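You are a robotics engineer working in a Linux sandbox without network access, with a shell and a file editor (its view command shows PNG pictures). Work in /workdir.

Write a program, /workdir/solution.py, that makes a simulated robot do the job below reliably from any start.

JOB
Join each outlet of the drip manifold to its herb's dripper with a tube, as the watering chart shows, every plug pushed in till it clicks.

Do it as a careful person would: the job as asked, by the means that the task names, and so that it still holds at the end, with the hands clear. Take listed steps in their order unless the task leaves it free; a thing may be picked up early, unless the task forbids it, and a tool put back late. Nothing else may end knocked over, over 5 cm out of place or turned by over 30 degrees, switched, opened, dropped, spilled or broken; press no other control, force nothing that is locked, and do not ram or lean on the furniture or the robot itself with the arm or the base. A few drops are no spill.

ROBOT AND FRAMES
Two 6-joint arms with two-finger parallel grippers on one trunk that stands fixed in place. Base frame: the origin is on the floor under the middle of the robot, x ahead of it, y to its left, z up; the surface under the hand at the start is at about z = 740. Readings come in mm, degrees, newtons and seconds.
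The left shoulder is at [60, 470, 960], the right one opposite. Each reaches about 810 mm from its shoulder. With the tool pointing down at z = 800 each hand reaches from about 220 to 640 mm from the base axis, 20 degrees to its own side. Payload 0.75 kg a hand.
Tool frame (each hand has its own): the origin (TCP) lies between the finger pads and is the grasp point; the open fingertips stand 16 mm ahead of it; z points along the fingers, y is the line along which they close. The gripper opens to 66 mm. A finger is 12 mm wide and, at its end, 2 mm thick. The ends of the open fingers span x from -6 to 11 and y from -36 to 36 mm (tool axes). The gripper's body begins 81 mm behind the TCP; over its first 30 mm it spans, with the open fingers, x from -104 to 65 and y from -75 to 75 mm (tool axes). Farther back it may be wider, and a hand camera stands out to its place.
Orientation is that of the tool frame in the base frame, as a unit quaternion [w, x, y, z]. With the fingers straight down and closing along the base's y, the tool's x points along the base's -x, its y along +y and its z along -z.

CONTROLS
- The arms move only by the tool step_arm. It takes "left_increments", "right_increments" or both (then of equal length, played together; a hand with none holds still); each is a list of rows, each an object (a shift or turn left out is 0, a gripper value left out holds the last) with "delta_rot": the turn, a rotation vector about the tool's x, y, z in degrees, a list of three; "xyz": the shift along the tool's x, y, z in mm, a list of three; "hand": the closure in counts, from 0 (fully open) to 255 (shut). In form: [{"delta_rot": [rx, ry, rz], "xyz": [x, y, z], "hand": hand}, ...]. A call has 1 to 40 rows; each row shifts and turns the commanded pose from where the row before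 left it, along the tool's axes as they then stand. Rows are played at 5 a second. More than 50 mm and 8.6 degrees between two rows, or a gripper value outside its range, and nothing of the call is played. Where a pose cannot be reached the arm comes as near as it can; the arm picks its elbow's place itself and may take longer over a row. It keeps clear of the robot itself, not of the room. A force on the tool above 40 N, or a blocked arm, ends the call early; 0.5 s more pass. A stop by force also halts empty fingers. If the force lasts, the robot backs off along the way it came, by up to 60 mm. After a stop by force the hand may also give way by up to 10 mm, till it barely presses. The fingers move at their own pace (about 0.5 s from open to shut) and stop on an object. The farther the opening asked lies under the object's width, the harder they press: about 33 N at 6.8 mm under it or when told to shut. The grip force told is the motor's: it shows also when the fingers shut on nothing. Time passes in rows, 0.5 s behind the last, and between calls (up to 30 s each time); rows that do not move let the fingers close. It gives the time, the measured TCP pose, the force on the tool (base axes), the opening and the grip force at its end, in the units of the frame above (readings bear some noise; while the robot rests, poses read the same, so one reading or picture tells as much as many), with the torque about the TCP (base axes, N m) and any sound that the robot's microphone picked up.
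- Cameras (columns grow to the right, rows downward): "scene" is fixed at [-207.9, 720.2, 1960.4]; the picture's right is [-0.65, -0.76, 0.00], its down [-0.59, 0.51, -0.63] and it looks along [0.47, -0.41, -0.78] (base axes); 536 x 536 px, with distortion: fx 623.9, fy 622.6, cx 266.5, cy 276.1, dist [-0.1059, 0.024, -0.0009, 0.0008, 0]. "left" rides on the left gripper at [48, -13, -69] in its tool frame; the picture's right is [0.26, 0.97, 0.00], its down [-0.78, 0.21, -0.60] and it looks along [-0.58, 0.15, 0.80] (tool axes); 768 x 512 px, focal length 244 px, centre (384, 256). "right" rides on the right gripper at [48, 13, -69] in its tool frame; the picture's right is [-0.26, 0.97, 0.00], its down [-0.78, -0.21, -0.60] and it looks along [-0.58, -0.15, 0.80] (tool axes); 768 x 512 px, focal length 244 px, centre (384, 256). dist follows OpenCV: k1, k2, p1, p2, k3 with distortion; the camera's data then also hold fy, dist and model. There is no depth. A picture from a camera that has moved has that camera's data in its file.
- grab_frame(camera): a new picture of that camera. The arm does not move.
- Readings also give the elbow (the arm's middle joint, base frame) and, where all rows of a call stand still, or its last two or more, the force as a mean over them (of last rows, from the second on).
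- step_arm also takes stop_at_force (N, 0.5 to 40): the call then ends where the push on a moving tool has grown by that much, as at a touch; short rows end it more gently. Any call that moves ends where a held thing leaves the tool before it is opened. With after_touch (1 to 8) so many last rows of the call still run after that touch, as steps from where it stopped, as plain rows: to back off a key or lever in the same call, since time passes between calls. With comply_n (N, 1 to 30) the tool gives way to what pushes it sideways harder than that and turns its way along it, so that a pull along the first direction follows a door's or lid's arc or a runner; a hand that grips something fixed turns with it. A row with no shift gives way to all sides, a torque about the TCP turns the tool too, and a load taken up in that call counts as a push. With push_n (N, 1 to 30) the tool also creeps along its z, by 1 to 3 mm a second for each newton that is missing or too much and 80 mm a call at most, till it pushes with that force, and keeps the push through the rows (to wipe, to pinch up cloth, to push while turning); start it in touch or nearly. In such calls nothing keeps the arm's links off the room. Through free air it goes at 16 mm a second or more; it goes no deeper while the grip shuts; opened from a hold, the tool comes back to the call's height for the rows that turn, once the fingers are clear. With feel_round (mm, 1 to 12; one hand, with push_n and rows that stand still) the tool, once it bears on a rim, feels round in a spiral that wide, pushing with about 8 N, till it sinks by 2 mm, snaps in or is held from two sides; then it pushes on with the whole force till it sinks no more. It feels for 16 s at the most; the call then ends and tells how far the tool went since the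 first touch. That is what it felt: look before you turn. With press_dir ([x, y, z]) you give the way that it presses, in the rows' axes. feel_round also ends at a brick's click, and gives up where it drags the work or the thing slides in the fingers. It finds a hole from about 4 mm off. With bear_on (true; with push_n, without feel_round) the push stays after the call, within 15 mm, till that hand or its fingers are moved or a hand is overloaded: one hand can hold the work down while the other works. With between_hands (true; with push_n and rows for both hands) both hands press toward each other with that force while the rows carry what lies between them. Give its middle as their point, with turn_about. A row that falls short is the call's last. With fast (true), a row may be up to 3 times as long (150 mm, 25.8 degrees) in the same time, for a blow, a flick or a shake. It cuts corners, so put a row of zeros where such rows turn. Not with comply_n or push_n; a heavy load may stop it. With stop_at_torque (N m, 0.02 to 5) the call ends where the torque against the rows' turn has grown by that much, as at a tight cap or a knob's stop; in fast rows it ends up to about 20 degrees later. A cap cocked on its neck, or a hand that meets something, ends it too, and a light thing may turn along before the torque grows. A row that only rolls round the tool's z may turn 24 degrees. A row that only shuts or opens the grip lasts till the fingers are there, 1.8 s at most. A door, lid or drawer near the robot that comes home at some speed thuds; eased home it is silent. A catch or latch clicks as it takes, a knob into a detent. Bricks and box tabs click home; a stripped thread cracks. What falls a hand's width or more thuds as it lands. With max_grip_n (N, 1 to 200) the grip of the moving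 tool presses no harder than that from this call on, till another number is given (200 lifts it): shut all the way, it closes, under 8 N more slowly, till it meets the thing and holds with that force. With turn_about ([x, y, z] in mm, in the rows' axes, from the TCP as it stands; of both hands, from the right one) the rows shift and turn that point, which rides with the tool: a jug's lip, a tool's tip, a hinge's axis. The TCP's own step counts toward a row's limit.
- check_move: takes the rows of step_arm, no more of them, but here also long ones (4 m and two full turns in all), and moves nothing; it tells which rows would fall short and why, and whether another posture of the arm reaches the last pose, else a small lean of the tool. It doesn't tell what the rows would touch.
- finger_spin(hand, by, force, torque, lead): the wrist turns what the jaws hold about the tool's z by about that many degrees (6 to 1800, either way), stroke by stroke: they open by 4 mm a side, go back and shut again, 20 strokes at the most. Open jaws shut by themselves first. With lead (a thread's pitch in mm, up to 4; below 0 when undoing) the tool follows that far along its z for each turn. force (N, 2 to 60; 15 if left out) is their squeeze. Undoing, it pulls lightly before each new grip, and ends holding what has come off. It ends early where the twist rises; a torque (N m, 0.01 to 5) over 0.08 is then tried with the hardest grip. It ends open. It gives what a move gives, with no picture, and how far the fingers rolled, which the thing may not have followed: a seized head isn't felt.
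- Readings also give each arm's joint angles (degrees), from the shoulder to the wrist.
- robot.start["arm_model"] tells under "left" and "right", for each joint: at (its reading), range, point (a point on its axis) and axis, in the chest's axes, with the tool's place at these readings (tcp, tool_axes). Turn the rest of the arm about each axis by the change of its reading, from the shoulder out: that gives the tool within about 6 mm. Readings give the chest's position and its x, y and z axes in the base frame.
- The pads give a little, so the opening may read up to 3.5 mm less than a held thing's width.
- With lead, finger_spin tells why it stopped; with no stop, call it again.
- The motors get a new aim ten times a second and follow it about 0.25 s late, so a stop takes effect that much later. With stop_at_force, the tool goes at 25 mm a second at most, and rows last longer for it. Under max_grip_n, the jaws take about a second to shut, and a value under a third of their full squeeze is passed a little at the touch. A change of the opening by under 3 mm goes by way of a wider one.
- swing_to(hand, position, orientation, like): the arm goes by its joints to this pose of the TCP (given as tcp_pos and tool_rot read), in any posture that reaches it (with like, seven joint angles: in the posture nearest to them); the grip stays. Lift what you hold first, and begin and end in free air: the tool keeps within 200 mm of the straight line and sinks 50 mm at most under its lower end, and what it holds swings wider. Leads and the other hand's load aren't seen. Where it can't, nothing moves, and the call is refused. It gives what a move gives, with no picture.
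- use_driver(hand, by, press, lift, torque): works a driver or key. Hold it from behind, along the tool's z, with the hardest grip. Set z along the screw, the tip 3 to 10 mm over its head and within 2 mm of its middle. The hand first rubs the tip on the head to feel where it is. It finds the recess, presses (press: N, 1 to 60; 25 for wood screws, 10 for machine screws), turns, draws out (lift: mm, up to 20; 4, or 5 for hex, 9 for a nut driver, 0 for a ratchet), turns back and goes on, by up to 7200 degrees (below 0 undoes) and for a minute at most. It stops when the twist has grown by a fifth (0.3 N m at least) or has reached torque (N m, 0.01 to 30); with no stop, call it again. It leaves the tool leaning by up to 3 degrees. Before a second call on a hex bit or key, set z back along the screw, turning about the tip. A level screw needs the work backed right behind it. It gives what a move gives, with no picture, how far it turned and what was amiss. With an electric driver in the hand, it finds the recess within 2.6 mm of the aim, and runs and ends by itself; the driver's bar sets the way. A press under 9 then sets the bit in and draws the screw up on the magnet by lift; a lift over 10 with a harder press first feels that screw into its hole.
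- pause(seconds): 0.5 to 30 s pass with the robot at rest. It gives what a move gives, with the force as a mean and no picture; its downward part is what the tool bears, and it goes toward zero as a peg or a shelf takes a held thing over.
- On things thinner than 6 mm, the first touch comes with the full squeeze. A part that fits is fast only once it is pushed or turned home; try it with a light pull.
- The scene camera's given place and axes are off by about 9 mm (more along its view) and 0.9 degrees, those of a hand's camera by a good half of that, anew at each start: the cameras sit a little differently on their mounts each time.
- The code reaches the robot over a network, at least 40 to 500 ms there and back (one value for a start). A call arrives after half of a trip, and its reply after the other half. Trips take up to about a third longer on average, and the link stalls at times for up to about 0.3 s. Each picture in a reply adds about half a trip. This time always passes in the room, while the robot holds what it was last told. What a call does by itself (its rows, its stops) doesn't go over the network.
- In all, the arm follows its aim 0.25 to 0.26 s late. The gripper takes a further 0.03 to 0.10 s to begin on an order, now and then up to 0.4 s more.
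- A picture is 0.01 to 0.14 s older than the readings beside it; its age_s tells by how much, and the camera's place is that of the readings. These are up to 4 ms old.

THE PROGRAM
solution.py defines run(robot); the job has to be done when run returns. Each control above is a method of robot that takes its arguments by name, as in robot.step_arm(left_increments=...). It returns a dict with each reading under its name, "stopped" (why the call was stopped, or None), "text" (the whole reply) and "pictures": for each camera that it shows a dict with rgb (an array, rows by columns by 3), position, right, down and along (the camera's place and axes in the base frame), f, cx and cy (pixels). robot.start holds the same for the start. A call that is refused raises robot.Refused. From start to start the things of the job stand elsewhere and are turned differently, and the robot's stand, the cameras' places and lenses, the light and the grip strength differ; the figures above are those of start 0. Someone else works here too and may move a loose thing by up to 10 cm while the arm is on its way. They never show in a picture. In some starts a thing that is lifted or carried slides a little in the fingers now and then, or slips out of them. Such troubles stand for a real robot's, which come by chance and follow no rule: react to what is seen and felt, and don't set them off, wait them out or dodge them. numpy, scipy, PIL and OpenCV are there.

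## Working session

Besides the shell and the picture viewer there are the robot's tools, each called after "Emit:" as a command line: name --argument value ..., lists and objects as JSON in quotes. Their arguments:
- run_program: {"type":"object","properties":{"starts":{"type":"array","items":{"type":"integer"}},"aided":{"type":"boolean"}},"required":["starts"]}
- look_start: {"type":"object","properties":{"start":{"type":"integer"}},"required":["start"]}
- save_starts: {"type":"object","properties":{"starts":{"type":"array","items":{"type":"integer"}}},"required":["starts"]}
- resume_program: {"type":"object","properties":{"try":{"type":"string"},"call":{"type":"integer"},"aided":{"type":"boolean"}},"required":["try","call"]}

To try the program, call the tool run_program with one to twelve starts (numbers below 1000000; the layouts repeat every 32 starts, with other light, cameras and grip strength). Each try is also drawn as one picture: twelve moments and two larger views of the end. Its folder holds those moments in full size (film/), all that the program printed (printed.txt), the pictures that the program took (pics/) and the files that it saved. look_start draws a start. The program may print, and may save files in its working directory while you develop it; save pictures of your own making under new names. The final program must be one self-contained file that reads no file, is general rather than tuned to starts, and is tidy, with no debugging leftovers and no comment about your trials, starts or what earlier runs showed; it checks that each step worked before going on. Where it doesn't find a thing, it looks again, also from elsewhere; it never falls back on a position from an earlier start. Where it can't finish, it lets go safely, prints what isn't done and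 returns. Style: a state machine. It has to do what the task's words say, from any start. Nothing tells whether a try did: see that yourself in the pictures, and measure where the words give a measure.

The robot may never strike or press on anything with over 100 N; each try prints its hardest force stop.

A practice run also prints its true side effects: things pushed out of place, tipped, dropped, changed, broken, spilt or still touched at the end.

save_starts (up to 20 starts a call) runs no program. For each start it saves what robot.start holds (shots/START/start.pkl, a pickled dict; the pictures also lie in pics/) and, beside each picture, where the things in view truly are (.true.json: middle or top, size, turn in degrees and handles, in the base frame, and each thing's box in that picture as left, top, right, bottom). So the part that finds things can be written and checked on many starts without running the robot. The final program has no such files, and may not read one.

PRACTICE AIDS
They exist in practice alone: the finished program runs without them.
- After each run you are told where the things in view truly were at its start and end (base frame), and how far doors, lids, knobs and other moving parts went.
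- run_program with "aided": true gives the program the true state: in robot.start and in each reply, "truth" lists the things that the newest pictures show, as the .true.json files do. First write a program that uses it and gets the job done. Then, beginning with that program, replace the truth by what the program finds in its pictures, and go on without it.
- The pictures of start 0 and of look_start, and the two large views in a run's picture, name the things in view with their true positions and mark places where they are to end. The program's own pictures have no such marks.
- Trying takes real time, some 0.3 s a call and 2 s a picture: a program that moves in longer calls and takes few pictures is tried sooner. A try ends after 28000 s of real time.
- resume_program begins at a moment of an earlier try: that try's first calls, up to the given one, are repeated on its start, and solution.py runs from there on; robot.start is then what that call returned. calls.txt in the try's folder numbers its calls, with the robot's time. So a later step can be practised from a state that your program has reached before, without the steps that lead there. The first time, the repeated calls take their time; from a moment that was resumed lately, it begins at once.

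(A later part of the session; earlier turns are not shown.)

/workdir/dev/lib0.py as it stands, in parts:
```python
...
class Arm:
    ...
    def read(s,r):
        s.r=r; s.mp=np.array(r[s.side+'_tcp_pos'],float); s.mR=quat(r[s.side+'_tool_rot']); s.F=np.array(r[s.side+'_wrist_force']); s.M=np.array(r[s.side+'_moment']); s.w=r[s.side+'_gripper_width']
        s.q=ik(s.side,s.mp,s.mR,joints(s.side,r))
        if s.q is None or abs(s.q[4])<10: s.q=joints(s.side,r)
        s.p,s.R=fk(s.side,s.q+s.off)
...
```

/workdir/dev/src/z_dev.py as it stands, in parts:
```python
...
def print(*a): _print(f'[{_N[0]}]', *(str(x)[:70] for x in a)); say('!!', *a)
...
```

View /workdir/dev/m.png

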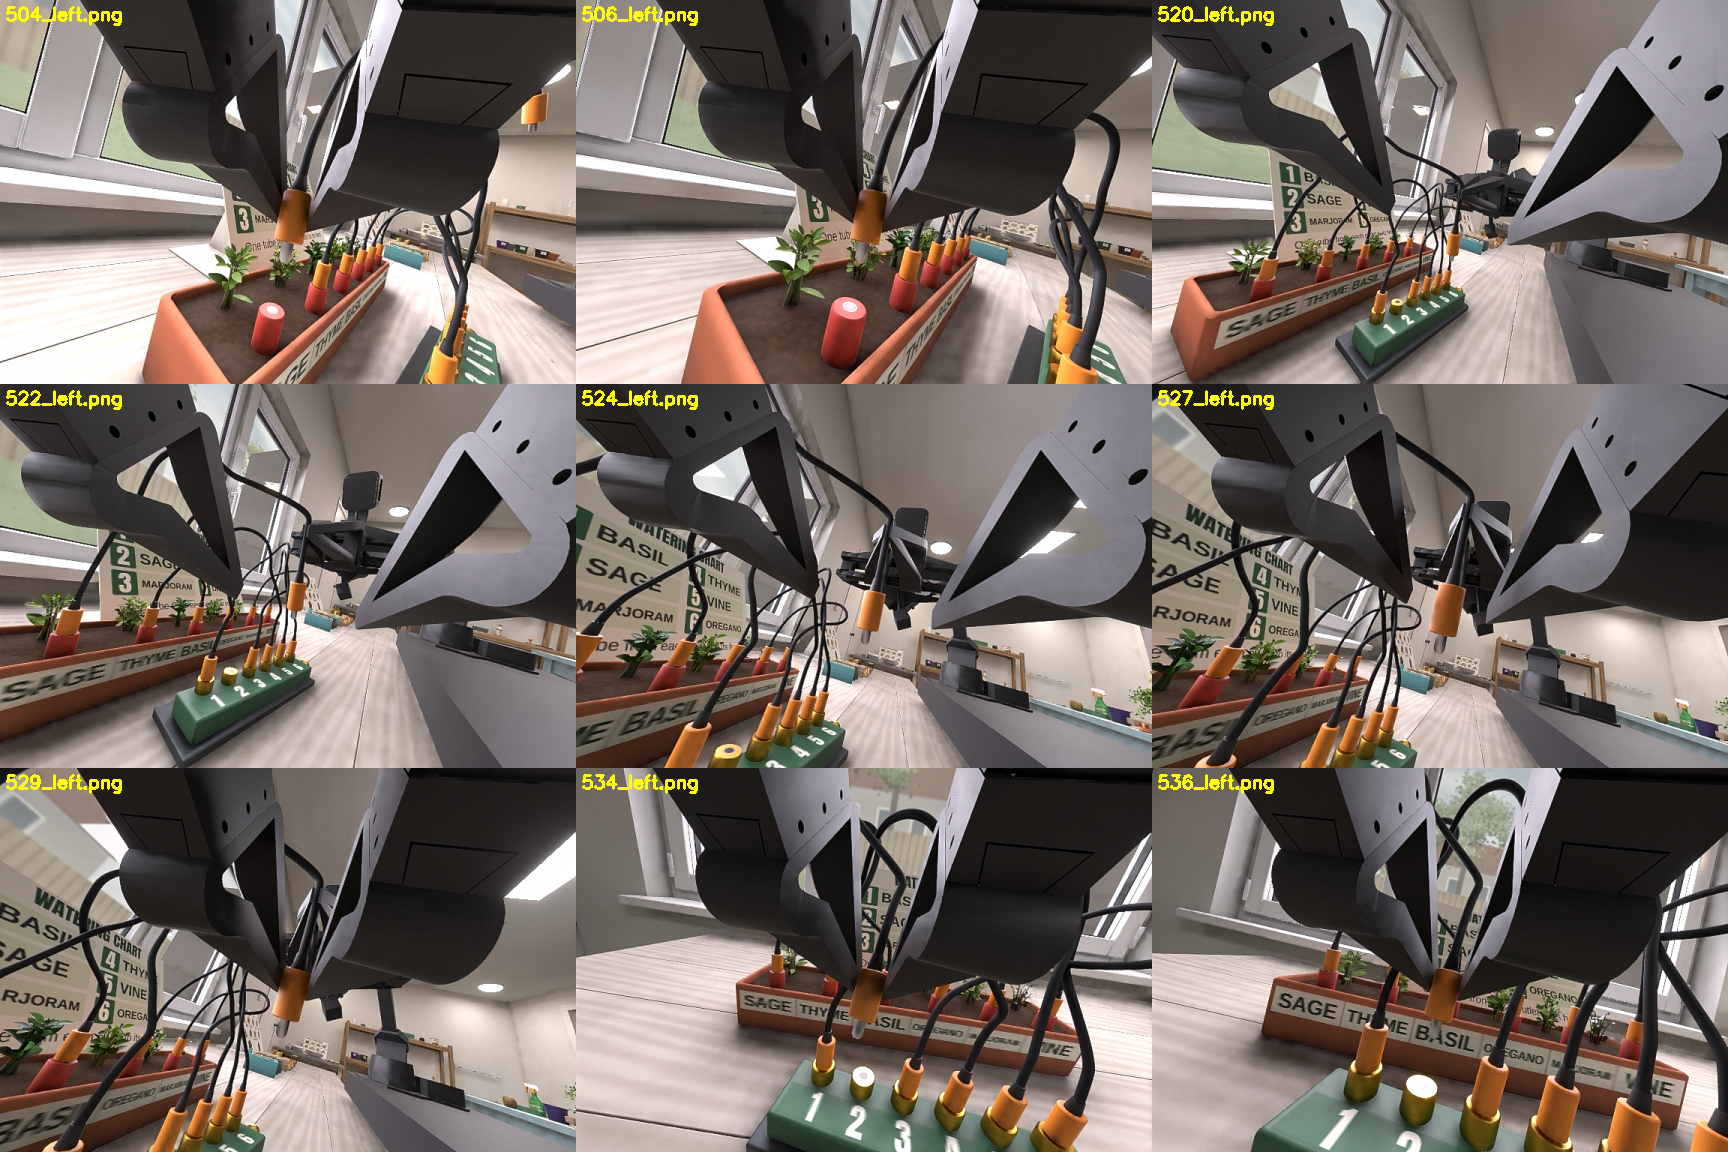

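```bash
cd /workdir; cmp solution.py runs/042_start128/solution.py && echo same; cat runs/042_start*/printed.txt | sort | uniq -c; for s in 128 129 130 131 132 133 134 135 136 137 138 139; do echo -n "$s:$(grep -c . runs/042_start$s/printed.txt) "; done
```

```text
same
      1 FETCH: no tube is found that can be gripped
      1 INSERT: the plug does not get to its dripper as it sits in the left hand
      1 INSERT: the plug does not get to its dripper as it sits in the right hand
      6 INSERT: the plug does not get to its outlet as it sits in the left hand
     12 INSERT: the plug has not clicked
      1 INSERT: the plug is not clearly seen between the fingers
      4 SURVEY: a word of the chart is hidden
      3 TAKE: no hanging plug is found
      1 TAKE: the left hand does not get at the hanging plug
      8 TAKE: the plug hangs too near the manifold
      2 TAKE: the right hand does not get at the hanging plug
128:0 129:11 130:3 131:2 132:2 133:1 134:10 135:2 136:0 137:2 138:2 139:5 
```

```bash
cd /workdir && wc -l solution.py && ls -l solution.py && python3 -c "import ast;ast.parse(open('solution.py').read());print('parses')" && grep -nE "open\(|pickle|imwrite|\.save\(|truth" solution.py | head; ls -d */ | head -30; find . -name 'solution.py' -not -path './solution.py' | sort | tail -3 | xargs -r md5sum; md5sum solution.py
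```

```text
2175 solution.py
-rw-r--r-- 1 agent agent 104290 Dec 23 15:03 solution.py
parses
__pycache__/
dev/
pics/
runs/
shots/
start0/
b85d7514b8528ba95146c42754dd154b  ./runs/042_start137/solution.py
b85d7514b8528ba95146c42754dd154b  ./runs/042_start138/solution.py
b85d7514b8528ba95146c42754dd154b  ./runs/042_start139/solution.py
b85d7514b8528ba95146c42754dd154b  solution.py
```

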